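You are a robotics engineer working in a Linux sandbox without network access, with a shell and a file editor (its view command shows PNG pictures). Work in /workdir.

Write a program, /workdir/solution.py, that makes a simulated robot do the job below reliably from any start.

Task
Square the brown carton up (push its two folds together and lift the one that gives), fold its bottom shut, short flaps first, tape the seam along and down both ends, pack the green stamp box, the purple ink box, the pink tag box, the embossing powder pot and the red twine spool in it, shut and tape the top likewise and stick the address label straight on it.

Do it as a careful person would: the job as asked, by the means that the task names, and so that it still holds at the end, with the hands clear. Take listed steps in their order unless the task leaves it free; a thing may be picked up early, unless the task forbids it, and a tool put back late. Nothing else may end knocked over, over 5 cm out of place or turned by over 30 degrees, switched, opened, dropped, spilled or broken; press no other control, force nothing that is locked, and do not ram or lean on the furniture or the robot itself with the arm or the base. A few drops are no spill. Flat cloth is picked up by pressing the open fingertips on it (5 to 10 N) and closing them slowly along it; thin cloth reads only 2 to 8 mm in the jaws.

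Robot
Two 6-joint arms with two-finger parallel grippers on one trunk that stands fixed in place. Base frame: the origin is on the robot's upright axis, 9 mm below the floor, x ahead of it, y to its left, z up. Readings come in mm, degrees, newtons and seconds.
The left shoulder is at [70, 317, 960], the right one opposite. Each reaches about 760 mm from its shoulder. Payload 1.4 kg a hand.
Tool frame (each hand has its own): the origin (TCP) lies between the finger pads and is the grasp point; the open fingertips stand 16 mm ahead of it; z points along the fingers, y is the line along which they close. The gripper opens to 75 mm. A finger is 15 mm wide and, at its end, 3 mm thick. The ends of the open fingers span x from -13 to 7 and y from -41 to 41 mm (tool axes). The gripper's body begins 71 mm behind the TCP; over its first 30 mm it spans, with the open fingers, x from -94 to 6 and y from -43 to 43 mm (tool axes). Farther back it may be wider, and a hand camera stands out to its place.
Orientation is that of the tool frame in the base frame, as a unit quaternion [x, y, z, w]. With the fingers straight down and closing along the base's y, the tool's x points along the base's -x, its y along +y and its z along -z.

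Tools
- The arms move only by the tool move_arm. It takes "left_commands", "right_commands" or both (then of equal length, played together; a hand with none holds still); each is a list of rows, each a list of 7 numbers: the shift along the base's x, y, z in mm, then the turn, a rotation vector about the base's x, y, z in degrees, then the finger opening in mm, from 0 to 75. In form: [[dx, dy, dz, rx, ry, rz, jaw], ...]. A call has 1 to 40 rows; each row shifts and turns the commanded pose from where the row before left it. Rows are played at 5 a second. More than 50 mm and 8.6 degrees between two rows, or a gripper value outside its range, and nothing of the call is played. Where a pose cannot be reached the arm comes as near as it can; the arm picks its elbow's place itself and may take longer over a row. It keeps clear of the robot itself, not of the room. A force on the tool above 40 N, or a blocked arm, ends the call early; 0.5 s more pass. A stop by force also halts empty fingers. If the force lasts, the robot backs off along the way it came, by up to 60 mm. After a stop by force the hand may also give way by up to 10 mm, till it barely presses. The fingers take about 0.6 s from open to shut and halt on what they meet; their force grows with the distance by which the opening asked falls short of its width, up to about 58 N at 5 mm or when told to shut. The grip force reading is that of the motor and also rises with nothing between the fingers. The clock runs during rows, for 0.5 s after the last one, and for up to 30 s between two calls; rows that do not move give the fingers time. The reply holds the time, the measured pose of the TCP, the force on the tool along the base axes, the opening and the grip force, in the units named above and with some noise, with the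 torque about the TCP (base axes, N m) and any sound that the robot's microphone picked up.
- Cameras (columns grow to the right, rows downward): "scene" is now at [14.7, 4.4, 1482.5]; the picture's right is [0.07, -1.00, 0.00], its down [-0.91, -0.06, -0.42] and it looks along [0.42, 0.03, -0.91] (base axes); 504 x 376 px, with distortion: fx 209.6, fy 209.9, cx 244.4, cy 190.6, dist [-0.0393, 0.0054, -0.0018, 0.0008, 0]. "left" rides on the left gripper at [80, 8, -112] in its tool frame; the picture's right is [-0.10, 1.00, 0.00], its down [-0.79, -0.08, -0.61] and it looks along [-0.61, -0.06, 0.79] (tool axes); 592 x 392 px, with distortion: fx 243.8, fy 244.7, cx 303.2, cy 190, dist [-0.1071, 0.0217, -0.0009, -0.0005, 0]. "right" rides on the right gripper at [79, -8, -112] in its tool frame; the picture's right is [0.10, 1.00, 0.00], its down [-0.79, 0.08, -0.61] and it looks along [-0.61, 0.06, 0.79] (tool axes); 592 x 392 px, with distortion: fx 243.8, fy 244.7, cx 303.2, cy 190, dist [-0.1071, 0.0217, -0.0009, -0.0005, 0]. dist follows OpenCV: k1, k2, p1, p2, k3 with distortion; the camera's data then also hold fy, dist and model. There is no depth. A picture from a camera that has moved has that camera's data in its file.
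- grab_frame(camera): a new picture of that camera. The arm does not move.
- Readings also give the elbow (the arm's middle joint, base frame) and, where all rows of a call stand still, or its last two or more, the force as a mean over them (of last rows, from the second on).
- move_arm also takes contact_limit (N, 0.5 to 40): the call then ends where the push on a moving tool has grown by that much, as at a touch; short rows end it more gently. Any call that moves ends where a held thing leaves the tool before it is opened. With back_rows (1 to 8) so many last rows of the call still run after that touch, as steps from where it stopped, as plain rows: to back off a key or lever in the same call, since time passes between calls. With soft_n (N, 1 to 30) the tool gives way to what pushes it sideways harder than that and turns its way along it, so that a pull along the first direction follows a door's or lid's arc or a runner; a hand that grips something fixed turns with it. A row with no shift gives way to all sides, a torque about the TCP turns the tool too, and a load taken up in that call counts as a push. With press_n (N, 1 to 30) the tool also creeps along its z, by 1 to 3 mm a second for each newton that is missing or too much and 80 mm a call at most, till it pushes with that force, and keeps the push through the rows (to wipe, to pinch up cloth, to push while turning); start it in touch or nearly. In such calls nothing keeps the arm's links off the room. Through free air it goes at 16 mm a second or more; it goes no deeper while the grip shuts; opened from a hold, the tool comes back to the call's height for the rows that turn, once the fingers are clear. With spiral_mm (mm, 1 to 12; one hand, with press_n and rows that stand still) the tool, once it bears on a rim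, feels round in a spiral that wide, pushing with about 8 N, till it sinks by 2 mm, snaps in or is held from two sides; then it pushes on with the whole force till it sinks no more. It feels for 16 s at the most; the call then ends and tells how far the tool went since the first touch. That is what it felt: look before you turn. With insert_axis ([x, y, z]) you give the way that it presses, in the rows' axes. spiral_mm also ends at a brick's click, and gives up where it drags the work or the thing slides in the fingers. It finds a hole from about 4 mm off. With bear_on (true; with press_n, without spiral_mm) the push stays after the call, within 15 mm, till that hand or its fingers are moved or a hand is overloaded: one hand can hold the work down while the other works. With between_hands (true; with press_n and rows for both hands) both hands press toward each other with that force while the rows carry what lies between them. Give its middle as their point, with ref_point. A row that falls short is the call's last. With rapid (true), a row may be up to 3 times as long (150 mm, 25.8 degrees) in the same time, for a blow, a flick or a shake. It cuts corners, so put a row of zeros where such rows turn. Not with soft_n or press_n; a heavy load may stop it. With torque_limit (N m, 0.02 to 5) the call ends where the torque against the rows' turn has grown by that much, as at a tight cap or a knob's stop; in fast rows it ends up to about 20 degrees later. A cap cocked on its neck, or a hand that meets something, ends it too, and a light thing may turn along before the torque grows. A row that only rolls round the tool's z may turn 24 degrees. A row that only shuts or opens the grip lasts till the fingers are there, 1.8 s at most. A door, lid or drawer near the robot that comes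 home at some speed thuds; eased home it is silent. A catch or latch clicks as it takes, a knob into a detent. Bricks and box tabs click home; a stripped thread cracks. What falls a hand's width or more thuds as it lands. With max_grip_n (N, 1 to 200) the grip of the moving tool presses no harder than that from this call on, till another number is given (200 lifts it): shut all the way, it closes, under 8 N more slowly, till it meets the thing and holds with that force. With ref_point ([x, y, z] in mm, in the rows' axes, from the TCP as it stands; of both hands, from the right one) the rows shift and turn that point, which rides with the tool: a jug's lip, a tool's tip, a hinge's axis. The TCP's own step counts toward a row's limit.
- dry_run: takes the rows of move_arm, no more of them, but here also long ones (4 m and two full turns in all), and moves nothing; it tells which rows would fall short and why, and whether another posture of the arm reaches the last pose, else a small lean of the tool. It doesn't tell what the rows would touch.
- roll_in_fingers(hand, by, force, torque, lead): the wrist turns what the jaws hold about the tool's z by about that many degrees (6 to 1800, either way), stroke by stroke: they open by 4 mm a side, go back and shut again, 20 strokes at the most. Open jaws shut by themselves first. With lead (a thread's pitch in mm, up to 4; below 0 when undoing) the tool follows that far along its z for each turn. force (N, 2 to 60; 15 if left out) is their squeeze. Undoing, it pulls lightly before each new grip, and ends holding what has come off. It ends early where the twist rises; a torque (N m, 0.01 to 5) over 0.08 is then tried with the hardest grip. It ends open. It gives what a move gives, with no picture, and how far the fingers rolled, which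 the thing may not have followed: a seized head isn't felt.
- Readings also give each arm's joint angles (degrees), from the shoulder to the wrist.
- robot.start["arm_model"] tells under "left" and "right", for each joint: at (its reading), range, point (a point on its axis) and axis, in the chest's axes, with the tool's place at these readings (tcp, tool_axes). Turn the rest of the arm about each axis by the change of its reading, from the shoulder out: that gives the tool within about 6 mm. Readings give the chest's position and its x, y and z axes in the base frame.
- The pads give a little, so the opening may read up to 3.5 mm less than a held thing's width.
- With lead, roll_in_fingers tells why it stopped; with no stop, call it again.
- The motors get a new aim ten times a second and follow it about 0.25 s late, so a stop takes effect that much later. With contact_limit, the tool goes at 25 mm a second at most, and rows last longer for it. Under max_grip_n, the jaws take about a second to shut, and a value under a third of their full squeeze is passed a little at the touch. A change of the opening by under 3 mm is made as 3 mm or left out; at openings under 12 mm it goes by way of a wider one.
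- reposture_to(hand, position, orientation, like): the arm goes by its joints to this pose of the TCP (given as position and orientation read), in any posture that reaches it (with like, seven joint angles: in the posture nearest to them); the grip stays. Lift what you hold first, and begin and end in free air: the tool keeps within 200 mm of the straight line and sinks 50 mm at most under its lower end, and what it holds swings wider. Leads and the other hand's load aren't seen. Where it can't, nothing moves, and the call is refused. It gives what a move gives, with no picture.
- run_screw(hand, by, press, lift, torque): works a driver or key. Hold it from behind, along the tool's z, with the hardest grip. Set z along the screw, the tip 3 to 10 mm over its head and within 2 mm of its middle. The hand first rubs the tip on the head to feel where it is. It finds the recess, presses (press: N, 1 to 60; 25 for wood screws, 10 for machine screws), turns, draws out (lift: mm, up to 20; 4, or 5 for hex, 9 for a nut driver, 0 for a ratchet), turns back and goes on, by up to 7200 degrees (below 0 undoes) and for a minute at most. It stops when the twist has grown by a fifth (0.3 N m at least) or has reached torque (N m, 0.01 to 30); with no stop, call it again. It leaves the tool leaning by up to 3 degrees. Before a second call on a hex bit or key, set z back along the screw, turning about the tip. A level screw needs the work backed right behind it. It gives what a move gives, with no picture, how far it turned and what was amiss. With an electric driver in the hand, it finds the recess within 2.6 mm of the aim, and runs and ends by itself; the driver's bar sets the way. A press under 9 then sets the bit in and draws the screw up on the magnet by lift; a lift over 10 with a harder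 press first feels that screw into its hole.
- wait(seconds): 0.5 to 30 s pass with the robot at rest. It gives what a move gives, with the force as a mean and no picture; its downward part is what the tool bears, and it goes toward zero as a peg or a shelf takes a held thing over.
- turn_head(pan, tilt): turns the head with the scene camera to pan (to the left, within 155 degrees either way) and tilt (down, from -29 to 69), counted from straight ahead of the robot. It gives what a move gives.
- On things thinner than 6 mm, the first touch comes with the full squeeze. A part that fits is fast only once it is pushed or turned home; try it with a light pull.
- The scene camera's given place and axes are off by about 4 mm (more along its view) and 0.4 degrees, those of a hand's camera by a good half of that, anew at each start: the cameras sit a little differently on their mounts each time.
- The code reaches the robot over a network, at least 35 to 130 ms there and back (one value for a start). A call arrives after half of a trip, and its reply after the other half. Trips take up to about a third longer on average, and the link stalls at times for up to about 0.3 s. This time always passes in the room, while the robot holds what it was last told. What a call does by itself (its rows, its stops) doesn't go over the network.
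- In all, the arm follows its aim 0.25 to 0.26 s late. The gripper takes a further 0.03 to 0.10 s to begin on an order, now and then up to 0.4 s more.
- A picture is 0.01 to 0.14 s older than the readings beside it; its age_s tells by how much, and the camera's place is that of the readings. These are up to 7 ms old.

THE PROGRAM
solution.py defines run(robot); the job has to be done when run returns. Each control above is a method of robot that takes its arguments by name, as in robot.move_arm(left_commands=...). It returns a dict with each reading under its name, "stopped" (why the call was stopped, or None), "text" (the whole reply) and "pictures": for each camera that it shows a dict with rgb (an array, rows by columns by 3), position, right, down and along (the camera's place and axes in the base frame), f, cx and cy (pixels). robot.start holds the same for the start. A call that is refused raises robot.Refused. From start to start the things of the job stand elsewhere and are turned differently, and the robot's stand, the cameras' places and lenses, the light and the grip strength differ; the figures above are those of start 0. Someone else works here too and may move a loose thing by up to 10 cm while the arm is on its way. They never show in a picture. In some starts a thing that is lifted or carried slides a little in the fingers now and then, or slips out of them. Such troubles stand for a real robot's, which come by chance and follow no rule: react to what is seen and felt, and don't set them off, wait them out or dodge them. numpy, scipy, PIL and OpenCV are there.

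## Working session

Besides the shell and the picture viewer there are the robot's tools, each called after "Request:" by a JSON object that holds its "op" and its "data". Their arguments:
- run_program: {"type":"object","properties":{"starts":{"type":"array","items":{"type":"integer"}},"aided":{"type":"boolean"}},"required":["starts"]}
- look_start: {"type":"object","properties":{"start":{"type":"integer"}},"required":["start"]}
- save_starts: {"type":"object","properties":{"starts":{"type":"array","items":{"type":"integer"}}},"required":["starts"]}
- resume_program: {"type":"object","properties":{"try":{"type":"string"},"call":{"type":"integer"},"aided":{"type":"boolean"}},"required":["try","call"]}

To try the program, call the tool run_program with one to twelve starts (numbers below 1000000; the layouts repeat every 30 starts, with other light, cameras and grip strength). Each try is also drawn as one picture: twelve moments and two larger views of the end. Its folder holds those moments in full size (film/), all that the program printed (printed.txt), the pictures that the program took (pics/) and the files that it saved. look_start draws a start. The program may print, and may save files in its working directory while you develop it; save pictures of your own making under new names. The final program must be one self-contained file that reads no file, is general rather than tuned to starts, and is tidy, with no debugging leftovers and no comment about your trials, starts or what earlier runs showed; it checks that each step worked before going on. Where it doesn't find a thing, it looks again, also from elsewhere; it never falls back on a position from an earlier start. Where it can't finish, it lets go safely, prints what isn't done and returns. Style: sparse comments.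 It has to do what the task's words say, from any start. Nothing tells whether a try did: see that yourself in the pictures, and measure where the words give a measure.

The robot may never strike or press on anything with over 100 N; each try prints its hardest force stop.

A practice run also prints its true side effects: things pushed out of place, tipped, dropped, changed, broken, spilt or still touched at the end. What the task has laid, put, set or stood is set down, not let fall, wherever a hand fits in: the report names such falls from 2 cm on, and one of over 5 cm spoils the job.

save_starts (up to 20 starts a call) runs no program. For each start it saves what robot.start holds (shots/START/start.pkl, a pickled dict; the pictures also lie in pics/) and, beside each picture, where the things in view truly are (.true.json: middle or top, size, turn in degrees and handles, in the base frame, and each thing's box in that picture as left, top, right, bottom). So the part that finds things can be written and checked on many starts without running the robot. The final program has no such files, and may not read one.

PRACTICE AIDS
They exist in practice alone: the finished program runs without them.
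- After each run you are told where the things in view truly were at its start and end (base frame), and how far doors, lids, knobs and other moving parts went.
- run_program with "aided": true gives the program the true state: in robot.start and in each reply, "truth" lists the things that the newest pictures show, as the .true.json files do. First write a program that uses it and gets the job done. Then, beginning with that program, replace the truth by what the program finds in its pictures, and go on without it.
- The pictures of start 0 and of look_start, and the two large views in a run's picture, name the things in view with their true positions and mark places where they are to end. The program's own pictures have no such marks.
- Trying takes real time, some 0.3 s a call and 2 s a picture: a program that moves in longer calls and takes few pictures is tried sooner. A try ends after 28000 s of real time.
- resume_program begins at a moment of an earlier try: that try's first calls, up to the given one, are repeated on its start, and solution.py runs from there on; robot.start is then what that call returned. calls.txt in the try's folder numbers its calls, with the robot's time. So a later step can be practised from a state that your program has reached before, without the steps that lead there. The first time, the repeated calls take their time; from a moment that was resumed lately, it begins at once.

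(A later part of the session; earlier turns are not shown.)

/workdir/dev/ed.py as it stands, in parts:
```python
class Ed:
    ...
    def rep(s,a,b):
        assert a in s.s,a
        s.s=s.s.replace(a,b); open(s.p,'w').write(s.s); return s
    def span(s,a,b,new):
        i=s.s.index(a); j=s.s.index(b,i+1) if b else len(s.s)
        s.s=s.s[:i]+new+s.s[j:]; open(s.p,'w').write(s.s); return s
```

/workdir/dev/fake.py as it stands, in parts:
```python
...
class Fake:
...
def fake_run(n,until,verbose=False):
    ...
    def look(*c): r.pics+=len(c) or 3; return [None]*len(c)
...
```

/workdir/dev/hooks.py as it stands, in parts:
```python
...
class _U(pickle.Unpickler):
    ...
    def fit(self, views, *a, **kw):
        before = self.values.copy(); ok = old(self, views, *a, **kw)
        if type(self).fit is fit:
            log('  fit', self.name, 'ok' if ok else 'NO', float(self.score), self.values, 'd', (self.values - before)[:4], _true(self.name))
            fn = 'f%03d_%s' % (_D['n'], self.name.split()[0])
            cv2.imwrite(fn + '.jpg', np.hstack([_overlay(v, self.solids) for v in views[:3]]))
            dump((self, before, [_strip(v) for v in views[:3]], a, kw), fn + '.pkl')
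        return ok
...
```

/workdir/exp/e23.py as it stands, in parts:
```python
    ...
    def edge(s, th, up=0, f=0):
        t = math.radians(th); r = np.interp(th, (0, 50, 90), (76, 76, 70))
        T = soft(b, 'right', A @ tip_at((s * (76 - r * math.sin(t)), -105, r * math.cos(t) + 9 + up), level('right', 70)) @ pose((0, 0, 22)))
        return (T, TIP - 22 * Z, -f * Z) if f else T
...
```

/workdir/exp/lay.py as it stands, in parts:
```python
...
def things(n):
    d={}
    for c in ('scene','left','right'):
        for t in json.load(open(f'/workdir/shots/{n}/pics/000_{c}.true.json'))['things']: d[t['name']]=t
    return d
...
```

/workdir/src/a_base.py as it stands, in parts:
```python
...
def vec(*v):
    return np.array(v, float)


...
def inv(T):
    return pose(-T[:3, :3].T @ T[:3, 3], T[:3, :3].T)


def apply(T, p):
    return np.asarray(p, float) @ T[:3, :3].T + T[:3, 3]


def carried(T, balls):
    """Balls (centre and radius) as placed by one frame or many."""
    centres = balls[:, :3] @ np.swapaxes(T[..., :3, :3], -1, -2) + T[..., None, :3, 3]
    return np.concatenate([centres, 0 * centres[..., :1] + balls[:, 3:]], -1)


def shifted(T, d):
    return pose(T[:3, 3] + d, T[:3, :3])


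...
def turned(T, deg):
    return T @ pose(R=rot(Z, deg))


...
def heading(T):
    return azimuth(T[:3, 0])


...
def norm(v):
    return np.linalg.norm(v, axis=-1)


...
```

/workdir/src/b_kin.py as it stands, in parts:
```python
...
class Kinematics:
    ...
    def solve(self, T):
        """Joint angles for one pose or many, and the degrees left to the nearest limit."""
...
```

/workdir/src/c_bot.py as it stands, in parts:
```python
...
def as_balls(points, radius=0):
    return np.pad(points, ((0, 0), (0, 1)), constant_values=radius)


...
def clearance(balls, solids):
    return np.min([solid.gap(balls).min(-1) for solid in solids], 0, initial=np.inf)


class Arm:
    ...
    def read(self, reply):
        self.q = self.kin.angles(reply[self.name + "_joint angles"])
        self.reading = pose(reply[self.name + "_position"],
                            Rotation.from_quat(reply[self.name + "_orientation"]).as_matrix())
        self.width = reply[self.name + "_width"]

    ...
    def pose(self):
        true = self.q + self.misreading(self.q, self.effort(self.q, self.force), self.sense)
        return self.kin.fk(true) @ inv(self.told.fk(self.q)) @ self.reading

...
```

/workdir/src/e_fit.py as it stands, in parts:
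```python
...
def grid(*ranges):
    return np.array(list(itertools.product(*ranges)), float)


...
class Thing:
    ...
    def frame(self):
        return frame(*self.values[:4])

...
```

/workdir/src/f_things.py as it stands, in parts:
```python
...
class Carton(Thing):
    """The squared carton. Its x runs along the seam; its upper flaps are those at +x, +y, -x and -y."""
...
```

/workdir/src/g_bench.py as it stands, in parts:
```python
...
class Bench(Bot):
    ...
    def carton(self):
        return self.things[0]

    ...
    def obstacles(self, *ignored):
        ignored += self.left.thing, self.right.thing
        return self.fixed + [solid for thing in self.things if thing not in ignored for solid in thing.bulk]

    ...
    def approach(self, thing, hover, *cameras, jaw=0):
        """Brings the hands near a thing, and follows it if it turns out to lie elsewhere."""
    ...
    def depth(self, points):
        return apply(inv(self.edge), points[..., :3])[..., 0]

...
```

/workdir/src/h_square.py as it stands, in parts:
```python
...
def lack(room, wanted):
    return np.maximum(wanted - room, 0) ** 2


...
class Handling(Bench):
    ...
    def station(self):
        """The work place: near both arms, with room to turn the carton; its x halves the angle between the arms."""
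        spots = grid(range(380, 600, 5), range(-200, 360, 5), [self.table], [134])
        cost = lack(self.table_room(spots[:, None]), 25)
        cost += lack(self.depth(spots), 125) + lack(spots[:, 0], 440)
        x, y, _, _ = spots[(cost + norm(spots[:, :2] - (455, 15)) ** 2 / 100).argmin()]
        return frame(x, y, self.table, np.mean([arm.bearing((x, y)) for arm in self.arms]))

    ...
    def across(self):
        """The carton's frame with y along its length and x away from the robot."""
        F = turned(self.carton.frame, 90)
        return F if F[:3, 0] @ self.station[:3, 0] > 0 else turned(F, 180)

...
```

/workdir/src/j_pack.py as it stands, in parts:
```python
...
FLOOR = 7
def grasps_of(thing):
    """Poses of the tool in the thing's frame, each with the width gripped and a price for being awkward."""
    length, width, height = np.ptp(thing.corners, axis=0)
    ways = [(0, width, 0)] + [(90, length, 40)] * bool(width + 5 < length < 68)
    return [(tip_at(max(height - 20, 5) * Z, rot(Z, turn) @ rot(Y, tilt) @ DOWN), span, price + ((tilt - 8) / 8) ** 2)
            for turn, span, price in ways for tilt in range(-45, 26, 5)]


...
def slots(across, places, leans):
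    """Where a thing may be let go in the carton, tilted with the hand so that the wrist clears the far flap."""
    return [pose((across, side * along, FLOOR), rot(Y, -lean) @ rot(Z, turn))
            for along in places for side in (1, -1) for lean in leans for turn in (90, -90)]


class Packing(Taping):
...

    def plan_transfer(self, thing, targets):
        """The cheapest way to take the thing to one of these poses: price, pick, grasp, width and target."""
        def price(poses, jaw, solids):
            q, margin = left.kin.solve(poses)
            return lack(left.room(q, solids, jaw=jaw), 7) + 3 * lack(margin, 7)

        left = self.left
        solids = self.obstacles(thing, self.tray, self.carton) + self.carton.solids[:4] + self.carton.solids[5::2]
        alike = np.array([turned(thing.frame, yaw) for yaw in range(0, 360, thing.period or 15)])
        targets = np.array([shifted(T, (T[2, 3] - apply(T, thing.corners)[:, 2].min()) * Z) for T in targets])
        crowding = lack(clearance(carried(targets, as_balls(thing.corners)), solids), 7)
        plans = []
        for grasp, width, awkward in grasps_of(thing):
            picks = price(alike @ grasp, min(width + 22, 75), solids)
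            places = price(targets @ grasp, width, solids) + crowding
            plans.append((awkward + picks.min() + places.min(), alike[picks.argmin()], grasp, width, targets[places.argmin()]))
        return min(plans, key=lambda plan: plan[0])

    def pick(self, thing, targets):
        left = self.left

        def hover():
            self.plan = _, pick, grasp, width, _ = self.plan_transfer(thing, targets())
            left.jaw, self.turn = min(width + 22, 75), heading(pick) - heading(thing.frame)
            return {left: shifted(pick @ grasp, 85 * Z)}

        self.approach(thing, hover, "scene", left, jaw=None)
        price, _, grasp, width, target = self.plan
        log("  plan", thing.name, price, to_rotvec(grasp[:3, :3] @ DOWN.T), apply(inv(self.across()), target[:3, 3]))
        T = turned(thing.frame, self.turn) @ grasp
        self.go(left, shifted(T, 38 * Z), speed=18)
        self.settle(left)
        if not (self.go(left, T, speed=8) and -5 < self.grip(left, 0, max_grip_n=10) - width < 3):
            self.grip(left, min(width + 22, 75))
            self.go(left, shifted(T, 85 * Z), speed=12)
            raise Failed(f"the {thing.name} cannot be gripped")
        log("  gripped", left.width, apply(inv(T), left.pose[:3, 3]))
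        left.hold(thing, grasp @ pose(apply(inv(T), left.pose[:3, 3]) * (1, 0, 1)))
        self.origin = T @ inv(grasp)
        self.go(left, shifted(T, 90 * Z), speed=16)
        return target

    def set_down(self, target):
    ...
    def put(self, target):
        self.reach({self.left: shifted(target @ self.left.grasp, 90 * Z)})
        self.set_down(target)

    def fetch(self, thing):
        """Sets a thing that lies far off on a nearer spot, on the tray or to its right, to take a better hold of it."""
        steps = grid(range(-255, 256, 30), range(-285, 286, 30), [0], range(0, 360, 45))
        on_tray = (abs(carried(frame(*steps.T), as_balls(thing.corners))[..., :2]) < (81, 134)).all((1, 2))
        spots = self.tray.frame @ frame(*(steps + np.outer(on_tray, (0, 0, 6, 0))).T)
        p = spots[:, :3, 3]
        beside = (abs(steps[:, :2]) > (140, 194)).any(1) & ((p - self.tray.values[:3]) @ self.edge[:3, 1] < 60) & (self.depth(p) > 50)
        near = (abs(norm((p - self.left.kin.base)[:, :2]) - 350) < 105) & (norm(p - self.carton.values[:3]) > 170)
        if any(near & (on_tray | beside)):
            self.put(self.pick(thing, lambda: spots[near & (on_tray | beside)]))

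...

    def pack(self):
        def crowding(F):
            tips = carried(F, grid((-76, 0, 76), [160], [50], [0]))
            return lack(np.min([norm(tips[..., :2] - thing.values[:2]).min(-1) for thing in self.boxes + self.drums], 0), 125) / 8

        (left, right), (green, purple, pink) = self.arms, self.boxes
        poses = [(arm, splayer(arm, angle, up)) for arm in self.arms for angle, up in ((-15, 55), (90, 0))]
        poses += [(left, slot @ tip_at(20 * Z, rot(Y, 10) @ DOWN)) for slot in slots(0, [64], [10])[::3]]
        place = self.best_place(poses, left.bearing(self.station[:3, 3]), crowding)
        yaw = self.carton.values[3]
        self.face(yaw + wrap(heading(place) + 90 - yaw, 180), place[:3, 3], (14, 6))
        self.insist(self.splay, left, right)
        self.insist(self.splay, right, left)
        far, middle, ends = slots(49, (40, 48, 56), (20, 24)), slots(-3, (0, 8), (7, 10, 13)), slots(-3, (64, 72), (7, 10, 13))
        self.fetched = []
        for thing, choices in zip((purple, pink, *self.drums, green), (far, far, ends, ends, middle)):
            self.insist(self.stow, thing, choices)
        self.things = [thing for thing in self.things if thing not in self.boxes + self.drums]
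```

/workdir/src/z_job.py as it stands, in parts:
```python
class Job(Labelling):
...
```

```bash
cd /workdir && cat src/f_things.py src/z_job.py dev/hooks.py dev/t34.py dev/lg.sh dev/fk.sh
```

```text
# ---------------------------------------------------------------- the things

BOARD, FLAP, HALF_LENGTH, HALF_WIDTH, HALF_HEIGHT = 3.2, 76, 106.6, 76.6, 50.5


def flat_shape(T):
    """The flat carton about its middle on the table; the fold that gives is at +x."""
    lift = rot(Y, -2)
    panels = (T @ pose((-75, 0, 1.6)), 210), (T @ pose((105, 0, 4.2), lift), 150), \
             (T @ pose((-105, 0, 7.5), lift), 150), (T @ pose((75, 0, 10.1)), 210)
    return [Solid(P, (0, 0, 0), size) for P, length in panels
            for size in ((length, 101, BOARD), (length - 4, 253 if length > 200 else 246, BOARD))]


def slit_darkness(views, T, x):
    points = apply(T, grid((-110, -90, -70, 70, 90, 110), x + np.arange(-9, 10), [11])[:, (1, 0, 2)]).reshape(6, -1, 3)
    light = np.vstack([lookup(view.colours.light, view.project(points))[view.sees(points).all(1)] for view in views])
    return np.mean(np.median(light, 1) - light.min(1))


def gun_shape(T):
    """About the middle of the handle; x toward the roller, y toward the roll."""
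    return [Solid(T, (5, 0, 0), (130, 21, 35), "red"), Solid(T, (129, 26, 0), (110, 110, 48), "amber", DRUM),
            Solid(T, (129, 26, 0), (75, 75, 50), "red", DRUM), Solid(T, (234.5, -32.5, 0), (24, 24, 52), None, DRUM),
            Solid(T, (110, 21, -27), (110, 70, 5), None), Solid(T, (200, -15, 0), (50, 30, 50), None)]


def label_shape(T):
    return [Solid(T, (0, 0, 0), (114, 76, 0.4), "white")]


def feeder_shape(T):
    """About the label's middle; the end that stands out over the feeder is at -x."""
    return label_shape(T) + [Solid(T, (31, 0, -38.5), (108, 116, 75), "dark")]


def tray_shape(T):
    return [Solid(T, (0, 0, 5), (170, 280, 10))]


def box_shape(size, colour, T):
    length, width, height = size
    return [Solid(T, height / 2 * Z, size, colour + " white"), Solid(T, height * Z, (length, 0.38 * width, 0.3), colour)]


def pot_shape(T):
    return [Solid(T, 14 * Z, (40, 40, 28), None, DRUM), Solid(T, 33 * Z, (41, 41, 10), "dark", DRUM)]


def spool_shape(T):
    return [Solid(T, 20 * Z, (37, 37, 34), "red", DRUM), Solid(T, 38.5 * Z, (40, 40, 3), "wood", DRUM)]


class Carton(Thing):
    """The squared carton. Its x runs along the seam; its upper flaps are those at +x, +y, -x and -y."""

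    def __init__(self, place, lying=True, bottom_shut=False):
        super().__init__("carton", None, (*place, 0, 0, 0, 0), 12, need=0.27)
        self.lying, self.bottom_shut, self.table = lying, bottom_shut, place[2]

    def shape(self, values):
        height = HALF_WIDTH * sincos(values[4])[1] + BOARD / 2 if self.lying else HALF_HEIGHT + (4 if self.bottom_shut else FLAP)
        T, skew = frame(*values[:4]) @ pose(height * Z, rot(X, -90 * self.lying)), rot(Z, values[4])
        flaps, rest = [], []
        for i, angle in enumerate(values[5:]):
            wall = T @ pose(R=rot(Z, 90 * i)) @ (pose(skew @ X * HALF_WIDTH) if i % 2 else pose(X * HALF_LENGTH, skew))
            width, half = (210, HALF_HEIGHT) if i % 2 else (150, HALF_HEIGHT - BOARD)
            size = BOARD, width - 4, FLAP
            flaps.append(Solid(wall @ pose(half * Z, rot(Y, -angle)), FLAP / 2 * Z, size))
            rest.append(Solid(wall @ pose(-half * Z, rot(Y, 90 * self.bottom_shut)), -FLAP / 2 * Z, size))
            rest.append(Solid(wall, (0, 0, 0), (BOARD, width, 2 * half)))
        return flaps + rest

    @property
    def skew(self):
        return self.values[4]

    @property
    def flaps(self):
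        return self.values[5:]

    @property
    def rim(self):
        return self.table + 2 * HALF_HEIGHT + (4 if self.bottom_shut else FLAP)

    @property
    def bulk(self):
        solids = self.solids
        corners = apply(inv(self.frame), np.vstack([solid.corners for solid in solids[4:]]))
        return solids[:4] + [Solid(self.frame, (corners.min(0) + corners.max(0)) / 2, np.ptp(corners, axis=0))]

    def scan_flap(self, views, i):
        def score(angle):
            solids = self.shape(np.where(np.arange(9) == 5 + i, angle, self.values))
            outlines = [Outline(view, solids, 5, only=i) for view in views]
            return sum((o.support(2) - np.where(o.inner, 0.2, 0.35)).sum() for o in outlines) - abs(angle - self.flaps[i]) / 8

        self.flaps[i] = max(np.arange(-70, 96, 5), key=score)

    def fit(self, views, reach=110, turn=40, loose=()):
        self.spread = np.r_[10, 10, 1, 6, 1.5 if self.bottom_shut else 5, [10 if i in loose else 1.5 for i in range(4)]]
        before, self.values[2] = self.values, self.table
        if super().fit(views, reach, turn):
            for i in loose:
                self.scan_flap(views, i)
            self.values = refine(views, self.shape, self.values, self.spread, 3)
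            self.score = agreement(views, self.solids)
        if self.score <= 0.45:
            self.values = before
        return self.score > 0.45


class Job(Labelling):
    def steps(self):
        return [("look at the bench", partial(self.insist, self.survey)),
                ("square the carton up", self.square),
                ("stand it bottom up", partial(self.insist, self.stand_up)),
                ("fold its bottom shut", self.fold_flaps),
                ("tape its bottom", self.tape),
                ("turn it over", self.turn_over),
                ("pack the goods", self.pack),
                ("fold its top shut", self.fold_flaps),
                ("tape its top", self.tape),
                ("stick the label on", self.stick_label)]

    def let_go(self):
        """Puts back what the hands hold and takes them away."""
        def put_label():
            T = self.feeder.frame @ laying(right, *LAYING[-1])
            self.reach({right: shifted(T, 100 * Z)})
            self.go(right, T, speed=6)
            right.release()
            self.go(right, T, shifted(T, -50 * self.feeder.frame[:3, 0]), jaw=15, speed=6)

        left, right = self.arms
        actions = [lambda: self.both(lambda arm: [arm.pose, shifted(arm.pose, 50 * Z)], speed=10)]
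        actions += [partial(self.put, self.origin)] if left.thing else []
        actions += [self.put_gun if right.thing is self.gun else put_label] if right.thing else []
        for action in actions + [self.park]:
            try:
                action()
            except Failed as trouble:
                print(f"While letting go: {trouble}.")


def run(robot):
    job = Job(robot)
    steps = job.steps()
    for i, (_, step) in enumerate(steps):
        try:
            step()
        except Failed as trouble:
            job.let_go()
            print(f"Stopped because {trouble}. Not done: {'; '.join(words for words, _ in steps[i:])}.")
            return
    print("The carton is packed, taped and labelled.")
# ---- dev hooks (never in the final program)
import pickle, base64, zlib, io, time, traceback
np.set_printoptions(precision=1, suppress=True, linewidth=220)
_D = dict(n=0, t=0, k=0, truth={})
def log(*a):
    s = " ".join(" ".join(str(x).split()) if isinstance(x, np.ndarray) else '%.2f' % x if isinstance(x, float) else str(x) for x in a).replace('[ ', '[').replace('. ', ' ').replace('.]', ']')
    with open("log.txt", "a") as f: f.write('%d t%.0f %s\n' % (_D['n'], _D['t'], s))
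class _Spy:
    def __init__(s, r): s.r = r; s.start = r.start; s.Refused = r.Refused
    def __getattr__(s, name):
        def f(**kw):
            r = getattr(s.r, name)(**kw); _D['n'] += 1; _D['t'] = r.get('time_s', _D['t'])
            for t in r.get('truth') or []: _D['truth'][t['name']] = dict(t, n=_D['n'])
            odd = {k: r[k] for k in r if k not in ('text', 'time_s', 'chest position', 'chest axes', 'head pan, tilt', 'truth', 'pictures', 'taken', 'stops so far') and r[k] is not None and not k.endswith(('_position', '_orientation', '_ft_force', '_wrist_torque', '_width', '_grasp_force', '_joint angles', '_elbow', "tool's z of", 'mean force'))}
            for h in 'left','right':
                if name!='grab_frame' and norm(vec(*r.get(h+'_ft_force',(0,0,0))))>28: log('  FORCE',h,r[h+'_ft_force'],r[h+'_joint angles'])
            if odd: log('  !!', odd)
            return r
        return f
def _strip(v):
    w = object.__new__(View); w.__dict__ = {k: x for k, x in v.__dict__.items() if k not in ('bot', 'arm', 'colours', 'clear')}; return w
class _P(pickle.Pickler):
    def persistent_id(s, o):
        if isinstance(o, _Spy): return '_robot'
        if (isinstance(o, type) or type(o) is type(log)) and globals().get(o.__name__) is o and o.__module__ == log.__module__: return o.__name__
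class _U(pickle.Unpickler):
    def persistent_load(s, name): return globals().get(name)
def dump(o, fn):
    with open(fn, 'wb') as f: _P(f).dump(o)
def _overlay(v, solids, size=400):
    c = np.vstack([s.corners for s in solids]); p = (c.min(0) + c.max(0)) / 2; r = max(norm(c - p).max(), 60)
    u = v.project(p); s = size / 2.2 / (r * v.K[0, 0] / norm(p - v.eye)); M = np.array([[s, 0, size / 2 - s * u[0]], [0, s, size / 2 - s * u[1]]])
    im = cv2.warpAffine(np.ascontiguousarray(v.rgb[..., ::-1]), M, (size, size), flags=cv2.INTER_CUBIC); o = Outline(v, solids, 4)
    for u, i, s in zip(v.project(o.points) @ M[:, :2].T + M[:, 2], o.inner, o.support() if len(o.points) else []):
        cv2.circle(im, tuple((u * 16).astype(int)), 10, (255, 255, 0) if i else (0, 255, 0) if s > .3 else (0, 0, 255), -1, cv2.LINE_AA, 4)
    return im
def snap(views, solids): cv2.imwrite('g%03d.jpg' % _D['n'], np.hstack([_overlay(v, solids) for v in views[:3]])); dump((solids, [_strip(v) for v in views]), 'g%03d.pkl' % _D['n'])
def _true(name):
    T = {k: t for k, t in _D['truth'].items() if t['n'] > _D['n'] - 3}
    if name == 'carton':
        t = T.get('brown carton inside')
        return (str(t['top']) + ' %d ' % t['yaw'] if t else '') + ' '.join('%s=%d' % (''.join(w[0] for w in n.split()[2:]).upper()[:2], t['now']) for n, t in sorted(T.items()) if 'now' in t and abs(t['now']) > 1.5 and 'back wall' not in n and 'right wall' not in n and not (abs(t['now'] - 90) < 1.1 and ('left' in n or 'right' in n)))
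    return [(t.get('handles', [t['centre']])[0], t['yaw']) for k, t in T.items() if name in k] or ''
def _watch(cls):
    old = cls.fit
    def fit(self, views, *a, **kw):
        before = self.values.copy(); ok = old(self, views, *a, **kw)
        if type(self).fit is fit:
            log('  fit', self.name, 'ok' if ok else 'NO', float(self.score), self.values, 'd', (self.values - before)[:4], _true(self.name))
            fn = 'f%03d_%s' % (_D['n'], self.name.split()[0])
            cv2.imwrite(fn + '.jpg', np.hstack([_overlay(v, self.solids) for v in views[:3]]))
            dump((self, before, [_strip(v) for v in views[:3]], a, kw), fn + '.pkl')
        return ok
    cls.fit = fit
def run(robot):
    for cls in (Thing, Carton): _watch(cls)
    globals()['_robot'] = spy = _Spy(robot)
    if RESUME:
        job, _D['n'], first = _U(io.BytesIO(zlib.decompress(base64.b64decode(RESUME)))).load()
    else: job, first = Job(spy), 0
    _cal = calibrate
    def cal(bot, views):
        r = _cal(bot, views); dump([_strip(v) for v in views], 'survey.pkl'); log('  cal', bot.left.offset, bot.right.offset); return r
    globals()['calibrate'] = cal
    try:
        for i, (words, step) in enumerate(job.steps() + [('end', lambda: None)]):
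            if i < first: continue
            dump((job, _D['n'], i), 'state%d.pkl' % i)
            if i > UNTIL: break
            log('STEP', i, words); step()
        print('reached', i, _D['n'], _D['t'])
    except Exception as e:
        log('FAILED', traceback.format_exc(-3)); print('FAILED', i, _D['n'], repr(e))
"""dry run of packing only"""
exec(open('/workdir/dev/fake.py').read().split("if __name__")[0])
def steps(s):
    def prep(): s.things[0]=Carton((*s.station[:3,3],heading(s.station)+90,0),False,True)
    return [('',s.survey),('',prep),('',s.pack)]
Job.steps=steps
_f=Packing.fetch
def f(s,t): r=norm(t.values[:2]-s.left.kin.base[:2]); _f(s,t); INFO.append('FETCH r%d>%d %s'%(r,norm(t.values[:2]-s.left.kin.base[:2]),apply(inv(s.tray.frame),t.values[:3]).astype(int)))
Packing.fetch=f
for n in sys.argv[1:]: fake_run(int(n),2)
#!/usr/bin/env python3
"""lg.sh RUN STEP [starts] : compact logs from that step on (env TO=n stop, W width, G=regex keep, V=regex drop)"""
import sys,glob,re,os
R,S,*N=sys.argv[1:]; E=os.environ.get
for d in [d for n in N or ['*'] for d in sorted(glob.glob(f'/workdir/runs/{R}_*start{n}'))]:
    print('==',d.split('start')[-1]); on=False; out=[]
    for l in open(d+'/log.txt'):
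        m=re.search(r'STEP (\d+)',l)
        if m: on=int(S)<=int(m[1])<int(E('TO',99))
        if not on or l[0] in ' \n' or 'Traceback' in l or not re.search(E('G','.'),l) or re.search(E('V','^$'),l): continue
        l=re.sub(r' t\d+ +',' ',l.rstrip()); l=re.sub(r' d \[[^]]*\]|fit carton |np.float64','',l).replace(' ]',']').replace(', ',',')
        l=re.sub(r'-?\d+\.\d(?!\d)|-?\d\d+\.\d\d',lambda m:str(round(float(m[0]))),l)
        if ' crack ' in l: print('%s:%s/%s'%tuple(l.split()[2:5]),end=' ')
        else: print(l[:int(E('W',150))])
#!/bin/bash
cd /workdir; export OMP_NUM_THREADS=1; U=$1; shift; L=${@:-$(seq 0 29)}
echo $L | xargs -n 1 -P 2 python3 dev/fake.py $U 2>&1
```

```bash
cd /workdir && cat dev/fake.py dev/ed.py; cat dev/lib.py
```

```text
"""kinematic dry run: fake.py UNTIL [layouts...]"""
exec(open('/workdir/dev/lib.py').read())
import traceback
class Fake:
    class Refused(Exception): pass
    def __init__(s,n):
        s.start=start_of(n); s.t=0; s.calls=0; s.pics=0; s.notes={}; s.hw={}
        s.kin={h:Kinematics(s.start,h) for h in ('left','right')}
        s.T={h:pose(s.start[h+'_position'],Rotation.from_quat(s.start[h+'_orientation']).as_matrix()) for h in s.kin}; s.w={h:75 for h in s.kin}
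    def reply(s):
        r=dict(stopped=None,text='',time_s=s.t)
        for h,K in s.kin.items():
            a=s.job.__dict__[h]; T=a.kin.fk(a.track-a.misreading(a.track,a.effort(a.track,a.force),a.sense)); q=K.solve(T)[0]*K.signs+(0,0,0,0,90,0)
            r.update({h+'_position':T[:3,3],h+'_orientation':Rotation.from_matrix(T[:3,:3]).as_quat(),h+'_width':max(s.w[h],s.hw.get(h,0)),h+'_joint angles':np.insert(q,2,0)})
        return r
    def note(s,k,v):
        k=(s.step,k)
        if v<s.notes.get(k,(1e9,))[0]: s.notes[k]=(v,[f.name+str(f.lineno) for f in traceback.extract_stack() if '/src/' in f.filename and 'c_bot' not in f.filename and not f.name.startswith(('reach','<','approach'))][-1])
    def move_arm(s,**kw):
        for h in s.kin:
            for row in kw.get(h+'_commands',[]):
                assert norm(row[:3])<=50 and norm(row[3:6])<=8.6 and 0<=row[6]<=75
                s.w[h]=row[6]; n=len(kw[h+'_commands'])
        s.t+=.2*n+.6; s.calls+=1
        return s.reply()
    def turn_head(s,**kw): return s.reply()
    def wait(s,**kw): return s.reply()
def full_layout(n):
    L=layout(n); f=f'/workdir/dev/cache/L{n}.pkl'
    if os.path.exists(f): L.update(pickle.load(open(f,'rb')))
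    if 'label feeder' in L: L['label']=L['label feeder']
    if 'tray' not in L: v=L['purple ink box']; L['tray']=vec(*apply(frame(*v),(36,0,-6)),v[3])
    if 'gun' not in L:
        d=L['label']-L['flat']; a=azimuth(d)+83; L['gun']=vec(*apply(frame(*L['label'][:3],a),(-100,170,-47)),a)
    if 'edge' not in L:
        a=np.clip(azimuth(L['label']-L['tray'])+87,-16,16); F=frame(0,0,L['table'],a)
        d=min(apply(inv(F),np.vstack([s.corners for s in f(frame(*L[k]))]))[:,0].min() for k,f in (('flat',flat_shape),('gun',gun_shape),('tray',tray_shape)))
        L['edge']=F@pose((d-35,0,0))
    for k,p in (('green stamp box',(-36,88)),('purple ink box',(-36,0)),('pink tag box',(-36,-90)),('embossing powder pot',(45,50)),('red twine spool',(45,-45))):
        if k not in L: L[k]=vec(*apply(frame(*L['tray']),(*p,6)),L['tray'][3])
    return L
def fake_run(n,until,verbose=False):
    r=Fake(n); job=r.job=Job(r); L=full_layout(n); r.step=0; INFO.clear()
    def stock(views):
        job.table=L['table']; job.flat=Thing('carton',flat_shape,L['flat'],14,180); job.flat.skew=88; job.gun=Thing('tape gun',gun_shape,L['gun'],10); job.feeder=Thing('label feeder',feeder_shape,L['label'],10); job.tray=Thing('tray',tray_shape,L['tray'],12)
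        job.boxes=[Thing(name,partial(box_shape,size,c),L[name],6,180) for c,(name,size) in BOXES.items()]
        job.drums=[Thing(name,sh,L[name],5,0) for name,sh in (("embossing powder pot", pot_shape), ("red twine spool", spool_shape))]
        job.things=[job.flat,job.gun,job.feeder,job.tray]+job.boxes+job.drums; job.fence(L['edge'])
    job.take_stock=stock
    def look(*c): r.pics+=len(c) or 3; return [None]*len(c)
    job.look=look
    def command(arm,T,force):
        out=_command(arm,T,force); A=arm.kin.fk(arm.track); other=job.arms[arm.side>0]; B=arm.kin.balls(arm.track,arm.jaw,arm.held); h=arm.name[0]
        r.note(h+' miss',-norm(apply(A,arm.point)-apply(T,arm.point))+2); r.note(h+' turn',-norm(turn_between(A,T))+8)
        r.note('arms',apart(B,other.kin.balls(other.track,other.jaw,other.held))-5)
        for nm,so in list(zip(('platform','pillar','back','wall'),[[x] for x in job.fixed]))+[(t.name.split()[-1],t.bulk) for t in job.things if t not in (job.carton,job.left.thing,job.right.thing)]:
            if nm!='table': r.note(h+' '+nm,min(x.gap(B[6:]).min() for x in so)-3)
        return out
    Arm.command=command
    patch(job,r)
    try:
        for r.step,(w,step) in enumerate(job.steps()[:until+1]): step()
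    except Failed as e: print('  FAILED',e,[f.name+str(f.lineno) for f in traceback.extract_tb(e.__traceback__)][1:-1])
    print(n,'t%d c%d p%d'%(r.t,r.calls,r.pics),vec(*job.station[:2,3],heading(job.station)).round(),*INFO,*['| %d %s %d %s'%(*k,*v) for k,v in r.notes.items() if v[0]<0 and k[0]>=int(os.environ.get('FROM',0)) and not any(a in k[1] and v[1].startswith(b) for a,b in EXPECTED)])
    return job
_command=Arm.command; INFO=[]
log=snap=lambda *a: None
calibrate=lambda *a: None
Thing.fit=Carton.fit=lambda *a,**k: True
exec(open('/workdir/dev/fake_patch.py').read())
if __name__=='__main__':
    for n in list(map(int,sys.argv[2:])) or range(30): fake_run(n,int(sys.argv[1]))
class Ed:
    def __init__(s,p):
        import glob; s.p=glob.glob('/workdir/src/'+p+'*')[0] if '/' not in p else '/workdir/'+p; s.s=open(s.p).read()
    def rep(s,a,b):
        assert a in s.s,a
        s.s=s.s.replace(a,b); open(s.p,'w').write(s.s); return s
    def span(s,a,b,new):
        i=s.s.index(a); j=s.s.index(b,i+1) if b else len(s.s)
        s.s=s.s[:i]+new+s.s[j:]; open(s.p,'w').write(s.s); return s
import glob,pickle,json,sys,os,time
for _f in sorted(glob.glob('/workdir/src/*.py')): exec(compile(open(_f).read(),_f,'exec'))
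np.set_printoptions(precision=1,suppress=True,linewidth=220)
def start_of(n): return pickle.load(open(f'/workdir/shots/{n%30}/start.pkl','rb'))
def truth_of(n): return {t['name']:t for c in ('scene','left','right') for t in json.load(open(f'/workdir/shots/{n%30}/pics/000_{c}.true.json'))['things']}
class _R: pass
def load047(n,sel=None):
    start,data=pickle.load(open(f'/workdir/runs/047_start{n}/cal.pkl','rb'))
    r=_R(); r.start=dict(start,pictures=start_of(n)['pictures']); bot=Bot(r); views=[]; truth={}
    for i,d in enumerate(data):
        k=(i-3)//2
        for t in d['truth']: truth[t['name']]=t
        if sel is not None and 0<=k<20 and k not in sel: continue
        for a in bot.arms: a.__dict__.update(d['arms'][a.name])
        v=View(bot,d['cam'],d['pic']); v.k=k; v.truth={t['name']:t for t in d['truth']}; views.append(v)
    return bot,views,truth
S047=[1,3,7,8,12,16,22,25]
def cal047(n):
    bot,views,truth=load047(n); fn=f'/workdir/dev/cache/e{n}.pkl'
    if not os.path.exists(fn):
        global sightings
        _s=sightings; sightings=lambda v: pickle.load(open(f'/workdir/dev/cache/s{n}.pkl','rb'))
        pickle.dump(calibrate(bot,views),open(fn,'wb')); sightings=_s
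    r=pickle.load(open(fn,'rb')); apply_errors(bot,views,r[0]); bot.marks=r[3]
    return bot,views,truth
def crop(v,p,r,size=300,im=None):
    c=v.project(vec(*p)); h=r*v.K[0,0]/norm(vec(*p)-v.eye)*1.15; s=size/2/h
    M=np.array([[s,0,size/2-s*c[0]],[0,s,size/2-s*c[1]]])
    return cv2.warpAffine(np.ascontiguousarray(v.rgb[...,::-1]) if im is None else im,M,(size,size),flags=cv2.INTER_CUBIC),M
def mont(ims,cols,fn='/workdir/v/m.png'):
    ims=list(ims)+[0*ims[0]]*(-len(ims)%cols)
    cv2.imwrite(fn,np.vstack([np.hstack(ims[i:i+cols]) for i in range(0,len(ims),cols)]))
def overlay(v,solids,p,r,size=450):
    im,M=crop(v,p,r,size); o=Outline(v,solids,4)
    if len(o.points):
      for u,i,s in zip(v.project(o.points)@M[:,:2].T+M[:,2],o.inner,o.support()):
        cv2.circle(im,tuple((u*16).astype(int)),16,(255,255,0) if i else (0,255,0) if s>.3 else (0,0,255),-1,cv2.LINE_AA,4)
    return im
def oldview(f,bot=[]):
    if not bot: r=_R(); r.start=start_of(9); bot.append(Bot(r))
    b=bot[0]; p=pickle.load(open(f,'rb')); v=View(b,'scene',p); v.pose=p['C']; v.eye=v.pose[:3,3]
    v.balls=np.vstack([a.kin.balls(a.kin.solve(p['hands'][a.name])[0],20) for a in b.arms])
    v.truth={t['name'].replace('brown carton ',''):t for t in p['truth']}
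    return v
def layout(n):
    T=truth_of(n)
    if n in S047: T=dict({t['name']:t for d in pickle.load(open(f'/workdir/runs/047_start{n}/cal.pkl','rb'))[1] for t in d['truth']},**T)
    zt=[t['foot_top_z'][0]-6*k.endswith(('box','pot','spool')) for k,t in T.items() if 'foot_top_z' in t and k!='address label'][0]; L={'table':zt}
    P={'':(0,0),' back bottom flap':(150,-88.5),' left bottom flap':(-30,-85),' back wall':(150,0),' left wall':(-30,0),' back top flap':(150,88.5),' left top flap':(-30,85),' front bottom flap':(0,-88.5),' right bottom flap':(180,-85)}
    a,b=np.array([(complex(*p)-75,complex(*T['brown carton'+k]['centre'][:2])) for k,p in P.items() if 'brown carton'+k in T]).T
    r=((b-b.mean())*(a-a.mean()).conj()).sum(); r/=abs(r); c=b.mean()-r*a.mean(); L['flat']=vec(c.real,c.imag,zt,np.angle(r,deg=True))
    if 'red tape gun' in T: g=T['red tape gun']; L['gun']=vec(*g['handles'][0],g['yaw'])
    if 'order goods board' in T: t=T['order goods board']; L['tray']=vec(*t['centre'][:2],zt,t['yaw'])
    if 'address label' in T: t=T['address label']; L['label']=vec(*t['centre'],t['yaw']+90)
    for k,t in T.items():
        if k.endswith(('box','pot','spool')): L[k]=vec(*t['centre'][:2],t['foot_top_z'][0],t['yaw'])
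    return L
class _U(pickle.Unpickler):
    def persistent_load(s, name): return globals().get(name)
def load(fn): return _U(open(fn,'rb')).load()

def survey_of(n):
    fs=sorted(glob.glob(f'/workdir/runs/*_start{n}/survey.pkl'))
    vs=load(fs[-1])
    for v in vs: v.arm=v.rgb.shape[1]!=504
    return vs
```

```bash
cd /workdir && cat dev/fake_patch.py && cat dev/plan.py | head -40 && sed -n 1,124p src/b_kin.py
```

```text
EXPECTED=[('r gun','lift_gun'),('r gun','put_gun'),('l box','pick'),('l pot','pick'),('l spool','pick'),('l tray','pick'),('r feeder','take_label'),('l turn','bend'),('l turn','crack'),('turn','take_label'),('turn','tape_top'),('turn','splay'),('turn','fold_flaps'),('arms','tape_top'),('turn','drag')]
def patch(job,r):
    d=job.drag
    def drag(p): INFO.append('drag%d,%d,%d'%(*(p[-1]-p[0])[:2,3],heading(p[-1])-heading(p[0]))); d(p)
    job.drag=drag
    f=job.crack
    def crack(*j): F=job.flatF=job.across(); INFO.append('flat%d,%d,%d s%d'%(*F[:2,3],heading(F),job.slide_at(F))); f(*j); return True
    job.crack=crack
Thing.score=1
_roll=Handling.roll
def roll(s,*a,**k): _roll(s,*a,**k); INFO.append('ahead%d'%norm((s.planned-s.station)[:2,3])); return True
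Handling.roll=roll
Bench.gauge=lambda s,*a,**k: bool(s.look() or 1)
taped=lambda *a: True
_grip=Bot.grip
def grip(s,arm,jaw,**k):
    s.robot.hw[arm.name]=0 if jaw else s.plan[3] if arm.side>0 else 21 if norm(arm.tip-s.gun.values[:3])<60 else 0
    return _grip(s,arm,jaw,**k)
Bot.grip=grip
def log(*a):
    if a[0]=='  place': INFO.append('place%d:%d,%d,%d'%(a[1],*a[2][[0,1,3]]))
    if a[0]=='  plan': INFO.append('%s%d:%d,%d'%(a[1][:3],a[2],a[3][1],a[4][1]))
    if a[0]=='  shift gun': INFO.append(str(a))
    if a[0]=='  TROUBLE': INFO.append(repr(a[1]))
"""plan.py layouts.. : top views of layouts with the planned flat place"""
import sys; A=sys.argv[1:]; sys.argv=['x']; __name__='x'
exec(open('/workdir/dev/fake.py').read())
def draw(n):
    flat=[]; job=fake_run(n,1); L=full_layout(n); im=np.full((300,520,3),255,np.uint8)
    px=lambda p: np.int32(np.stack([300-p[...,1]*.42,320-p[...,0]*.42],-1))
    def solid(s,c): cv2.polylines(im,[cv2.convexHull(px(s.corners))],True,c,1,cv2.LINE_AA)
    for s in job.obstacles(job.carton)+[job.top]: solid(s,(0,0,0))
    for s in flat_shape(frame(*L['flat']))[1::2]: solid(s,(190,190,190))
    for s in flat_shape(turned(job.flatF,-90))[1::2]: solid(s,(0,0,255))
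    solid(job.carton.bulk[-1],(255,0,0)); cv2.circle(im,tuple(px(job.station[:3,3])),56,(0,150,0),1); cv2.putText(im,str(n),(5,20),0,.7,(0,0,0),2)
    return im
ims=[draw(int(n)) for n in A]; ims+=[ims[0]*0]*(-len(ims)%3)
cv2.imwrite('/workdir/v/m.png',np.vstack([np.hstack(ims[i:i+3]) for i in range(0,len(ims),3)]))
# ---------------------------------------------------------------- arm geometry

HAND_BALLS = np.array([[-44, 0, -166, 33], [-44, 0, -128, 33], [10, 4, -122, 9], [32, 6, -122, 9], [54, 8, -122, 9],
                       [84, 0, -120, 22]] + [[x, y, -86, 25] for x in (-12, -42, -72) for y in (-20, 20)], float)
FINGER_BALLS = np.array([[0, -1, 11, 5], [-4, -3, -2, 10], [-2, 0, -24, 13], [-24, 0, -26, 13],
                         [-6, 11, -55, 18], [-38, 11, -55, 18], [-72, 11, -62, 18]], float)
ARM_RADII = np.array([36] * 5 + [44, 44] + [30] * 6 + [38, 32, 32], float)


class Kinematics:
    """A base yaw, three parallel pitch joints, then a wrist yaw and a roll whose axes meet."""

    USED = [0, 1, 3, 4, 5, 6]

    def __init__(self, start, hand):
        model = start["arm_model"][hand]
        T = pose(start["chest position"], np.array(start["chest axes"]).T)
        p, d = [], []
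        for i, level in zip(self.USED, (0, 0, 90, 0, 90, 0)):
            point = np.array(model["point"][i])
            p.append(apply(T, point))
            d.append(T[:3, :3] @ model["axis"][i])
            R = rot(model["axis"][i], level - model["at"][i])
            T = T @ pose(point - R @ point, R)
        self.signs = np.sign([d[0][2], 1, 1, 1, d[4][2], d[5][0]])
        self.low, self.high = np.sort([self.angles(end) for end in np.array(model["range"]).T], 0)
        self.high[2] -= 6
        self.base, self.stand = vec(p[0][0], p[0][1], p[1][2]), np.eye(3)
        self.shoulder, self.upper, self.fore = p[1][0] - p[0][0], p[2][2] - p[1][2], p[3] - p[2]
        self.wrist = p[4][0] - p[3][0]
        self.centre = axes(X, -Z).T @ (p[3] + self.wrist * X - apply(T, model["tcp"]))

    def angles(self, readings):
        return self.signs * (np.array(readings)[self.USED] - (0, 0, 0, 0, 90, 0))

    def chain(self, q):
        """Tool pose, a point on each joint's axis, the axes, and the forearm's root; for one posture or many."""
        q = np.asarray(q, float)[..., None]
        s, c = sincos(q[..., 0, :])
        ahead, left, up = self.stand.T
        out, side = c * ahead + s * left, c * left - s * ahead

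        def pitched(deg):
            s, c = sincos(deg)
            return s * out + c * up, s * up - c * out

        shoulder = self.base + self.shoulder * out
        elbow = shoulder + self.upper * pitched(q[..., 1, :])[0]
        along, top = pitched(q[..., 1:3, :].sum(-2))
        root = elbow + self.fore[2] * top
        knuckle = root + self.fore[0] * along
        along, top = pitched(q[..., 1:4, :].sum(-2))
        wrist = knuckle + self.wrist * along
        s, c = sincos(q[..., 4, :])
        z, across = c * along + s * side, c * side - s * along
        s, c = sincos(q[..., 5, :])
        T = np.zeros(z.shape[:-1] + (4, 4))
        T[..., :3, :3] = np.stack([s * across - c * top, c * across + s * top, z], -1)
        T[..., :3, 3] = wrist - T[..., :3, :3] @ self.centre
        T[..., 3, 3] = 1
        points = np.stack([self.base + 0 * z, shoulder, elbow, knuckle, wrist, wrist], -2)
        return T, points, np.stack([0 * z + up, side, side, side, top, z], -2), root

    def fk(self, q):
        return self.chain(q)[0]

    def torque(self, q, point, force):
        """Newton metres at the joints that make a point of the tool push with this force."""
        T, points, dirs, _ = self.chain(q)
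        return dot(np.cross(apply(T, point) - points, force), dirs) / 1000

    def weight(self, q):
        """Newton metres at the joints that carry the arm itself."""
        T, points, dirs, _ = self.chain(q)
        masses = ((points[2], 15, 2), (points[3], 9, 3), (points[4], 7, 4), (apply(T, (-36, 0, -88)), 8, 6))
        return sum(dot(np.cross(p - points, w * Z), dirs) * (np.arange(6) < n) for p, w, n in masses) / 1000

    def solve(self, T):
        """Joint angles for one pose or many, and the degrees left to the nearest limit."""
        T = inv(pose(self.base, self.stand)) @ T
        x, z = T[..., :3, 0], T[..., :3, 2]
        W = T[..., :3, 3] + T[..., :3, :3] @ self.centre
        yaw = np.arctan2(W[..., 1], W[..., 0])
        out = np.stack([np.cos(yaw), np.sin(yaw), 0 * yaw], -1)
        pitch = np.arctan2(-z[..., 2], dot(z, out))
        aside = np.arcsin(np.clip(dot(z, np.cross(Z, out)), -1, 1))
        under = -np.sin(pitch)[..., None] * out - np.cos(pitch)[..., None] * Z
        roll = np.arctan2(dot(np.cross(under, x), z), dot(under, x))
        r = dot(W, out) - self.shoulder - self.wrist * np.cos(pitch)
        h = W[..., 2] + self.wrist * np.sin(pitch)
        a, b, span = self.upper, norm(self.fore), np.hypot(r, h)
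        bend = np.arccos(np.clip((span ** 2 - a * a - b * b) / (2 * a * b), -1, 1))
        shoulder = np.arctan2(r, h) - np.arctan2(b * np.sin(bend), a + b * np.cos(bend))
        elbow = bend + math.atan2(self.fore[2], self.fore[0])
        q = np.degrees(np.stack([yaw, shoulder, elbow, pitch - shoulder - elbow + np.pi / 2, aside, roll], -1))
        return q, np.minimum(np.minimum(q - self.low, self.high - q).min(-1), (a + b - span) / 1.5)

    def nearest(self, goal, point=TIP, margin=5):
        """The reachable pose most like the goal that has a point of the tool in the same place."""
        q, left = self.solve(goal)
        if left >= margin - 0.01:
            return goal
        low, high = self.low + margin, self.high - margin
        low[2] = 34
        place = apply(goal, point)

        def miss(q):
            T = self.fk(q)
            return np.r_[apply(T, point) - place, 4 * (T - goal)[:3, :3].ravel()]

        return self.fk(least_squares(miss, np.clip(q, low + 0.1, high - 0.1), bounds=(low, high), ftol=1e-5).x)

    def balls(self, q, jaw, held=None):
        """Balls (centre and radius) that cover the arm, the hand and what it holds."""
        T, p, dirs, root = self.chain(q)
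        arm = [p[..., 1, :] + s * (p[..., 2, :] - p[..., 1, :]) for s in np.linspace(0, 1, 6)]
        arm += [root + s * (p[..., 3, :] - root) for s in np.linspace(0, 1, 8)]
        arm += [p[..., 4, :] + d * dirs[..., 4, :] for d in (45, 74)]
        finger = FINGER_BALLS + (0, jaw / 2, 0, 0)
        hand = np.vstack([HAND_BALLS, finger, finger * (1, -1, 1, 1)] + ([] if held is None else [held]))
        arm = np.stack(arm, -2)
        return np.concatenate([np.concatenate([arm, 0 * arm[..., :1] + ARM_RADII[:, None]], -1), carried(T, hand)], -2)
```

```bash
cd /workdir && cat > /tmp/e.py <<'EOF'
exec(open('/workdir/dev/ed.py').read())
E=Ed('j_')
E.span('    def plan_transfer(','    def pick(','''    def prices(self, thing, poses, picking):
        """For each grasp and each of these poses, how awkward it is to pick the thing up or to set it down there."""
        left, rows = self.left, []
        solids = self.obstacles(thing, self.tray, self.carton) + self.carton.solids[:4] + self.carton.solids[5::2]
        crowding = lack(clearance(carried(poses, as_balls(thing.corners)), solids), 7)
        for grasp, width, awkward in grasps_of(thing):
            q, margin = left.kin.solve(poses @ grasp)
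            room = left.room(q, solids, jaw=min(width + 22 * picking, 75))
            rows.append(lack(room, 7) + 3 * lack(margin, 7) + (0 if picking else awkward + crowding))
        return np.array(rows)

    def plan_transfer(self, thing, targets, onward=0):
        """The cheapest way to take the thing to one of these poses: price, pick, grasp, width and target."""
        alike = thing.frame @ frame(0, 0, 0, np.arange(0, 360, thing.period or 15))
        picks, places = self.prices(thing, alike, True), self.prices(thing, targets, False) + onward
        totals = picks.min(1) + places.min(1)
        i = totals.argmin()
        return totals[i], alike[picks[i].argmin()], *grasps_of(thing)[i][:2], targets[places[i].argmin()]

''')
E.rep('def pick(self, thing, targets):','def pick(self, thing, targets, onward=0):')
E.rep('self.plan_transfer(thing, targets())\n            left.jaw','self.plan_transfer(thing, targets, onward)\n            left.jaw')
E.span('    def fetch(','    def pack(','''    def spare_spots(self, thing):
        """Poses on the tray and to its right where a thing may be set down for a better hold of it."""
        steps = grid(range(-255, 256, 30), range(-285, 286, 30), [0], range(0, 360, 30))
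        on_tray = (abs(carried(frame(*steps.T), as_balls(thing.corners))[..., :2]) < (81, 134)).all((1, 2))
        spots = self.tray.frame @ frame(*(steps + np.outer(on_tray, (0, 0, 6, 0))).T)
        p = spots[:, :3, 3]
        beside = (abs(steps[:, :2]) > (140, 194)).any(1) & ((p - self.tray.values[:3]) @ self.edge[:3, 1] < 60) & (self.depth(p) > 50)
        near = (abs(norm((p - self.left.kin.base)[:, :2]) - 370) < 125) & (norm(p - self.carton.values[:3]) > 170)
        return np.concatenate([spots[near & (on_tray | beside)], [thing.frame]])

    def stow(self, thing, choices):
        def hover():
            T = slot @ left.grasp
            return {left: self.across() @ shifted(T, vec(-0.4 * T[0, 3], 0, 205))}

        left = self.left
        if left.thing:
            self.put(self.origin)
        targets = self.across() @ [shifted(T, (FLOOR - apply(T, thing.corners)[:, 2].min()) * Z) for T in choices]
        direct = self.plan_transfer(thing, targets)[0]
        if direct > 25:
            spots, places = self.spare_spots(thing), self.prices(thing, targets, False).min(1, keepdims=True)
            onward = np.min([self.prices(thing, turned(spots, yaw), True) + places for yaw in (0, 180)], (0, 1))
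            if self.plan_transfer(thing, spots, onward)[0] < direct - 15:
                self.put(self.pick(thing, spots, onward))
        slot = inv(self.across()) @ self.pick(thing, targets)
        self.approach(self.carton, hover, "scene", self.right)
        self.set_down(self.across() @ slot)
        thing.fit(self.look(left), 20, 20)

''')
E.rep("        self.fetched = []\n","")
E.rep("pose((across, side * along, FLOOR),","pose((across, side * along, 0),")
EOF
python3 /tmp/e.py; cat > dev/t34.py <<'EOF'
"""dry run of packing only"""
exec(open('/workdir/dev/fake.py').read().split("if __name__")[0])
def steps(s):
    def prep(): s.things[0]=Carton((*s.station[:3,3],heading(s.station)+90,0),False,True)
    return [('',s.survey),('',prep),('',s.pack)]
Job.steps=steps
_f=Packing.put
def f(s,T): t=s.left.thing; r=norm(t.values[:2]-s.left.kin.base[:2]); _f(s,T); INFO.append('FETCH r%d>%d %s'%(r,norm(t.values[:2]-s.left.kin.base[:2]),apply(inv(s.tray.frame),t.values[:3]).astype(int)))
Packing.put=f
for n in sys.argv[1:]: fake_run(int(n),2)
EOF
export OMP_NUM_THREADS=1; time (echo 3 27 18 8 16 1 | xargs -n1 -P2 python3 dev/t34.py 2>&1 | cut -c1-330)
```

```text
27 t258 c125 p76 [485. -80.  -7.] place1440:-60,12,-4 pur20:4,40 pin12:-20,231 FETCH r542>475 [-44  15   6] pin0:4,-40 emb0:9,64 red0:9,-64 gre18:-24,231 FETCH r421>475 [-44  15   6] gre1:0,0 | 2 l tray -10 set_down93
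3 t280 c138 p78 [455.  15.   1.] place13:-12,-24,4 pur17:-24,158 FETCH r572>363 [-225  -44    0] pur0:9,40 pin10:-14,158 FETCH r548>363 [-225  -44    0] pin0:4,-39 emb0:9,64 red0:9,-63 gre29:-35,158 FETCH r608>363 [-225  -44    0] gre1:0,0
18 t237 c112 p74 [460. -85.  -8.] place758:-36,12,0 pur0:9,40 pin11:4,-40 emb0:9,64 red0:9,-63 gre13:-20,10 FETCH r396>307 [ -45 -225    0] gre1:0,0
8 t264 c125 p76 [455.  15.   1.] place11:-12,-36,4 pur2:-4,93 FETCH r501>304 [-195 -165    0] pur0:9,-39 pin5:-9,93 FETCH r510>304 [-195 -165    0] pin0:4,40 emb0:9,64 red0:9,-64 gre10:-9,-7
16 t249 c112 p74 [440. -40.  -4.] place808:-12,-24,0 pur0:9,40 pin0:4,-40 emb0:9,64 red0:9,-64 gre53:-15,193 FETCH r567>417 [-45  45   6] gre1:0,0 | 2 l tray -10 set_down93
1 t238 c112 p74 [450.  50.   5.] place31:-12,-12,0 pur0:9,40 pin0:4,-40 emb0:9,63 red0:9,-64 gre49:-11,330 FETCH r543>347 [ -45 -105    6] gre1:0,0 | 2 l tray -10 set_down93
real	1m33.724s
user	2m56.124s
sys	0m5.531s
```

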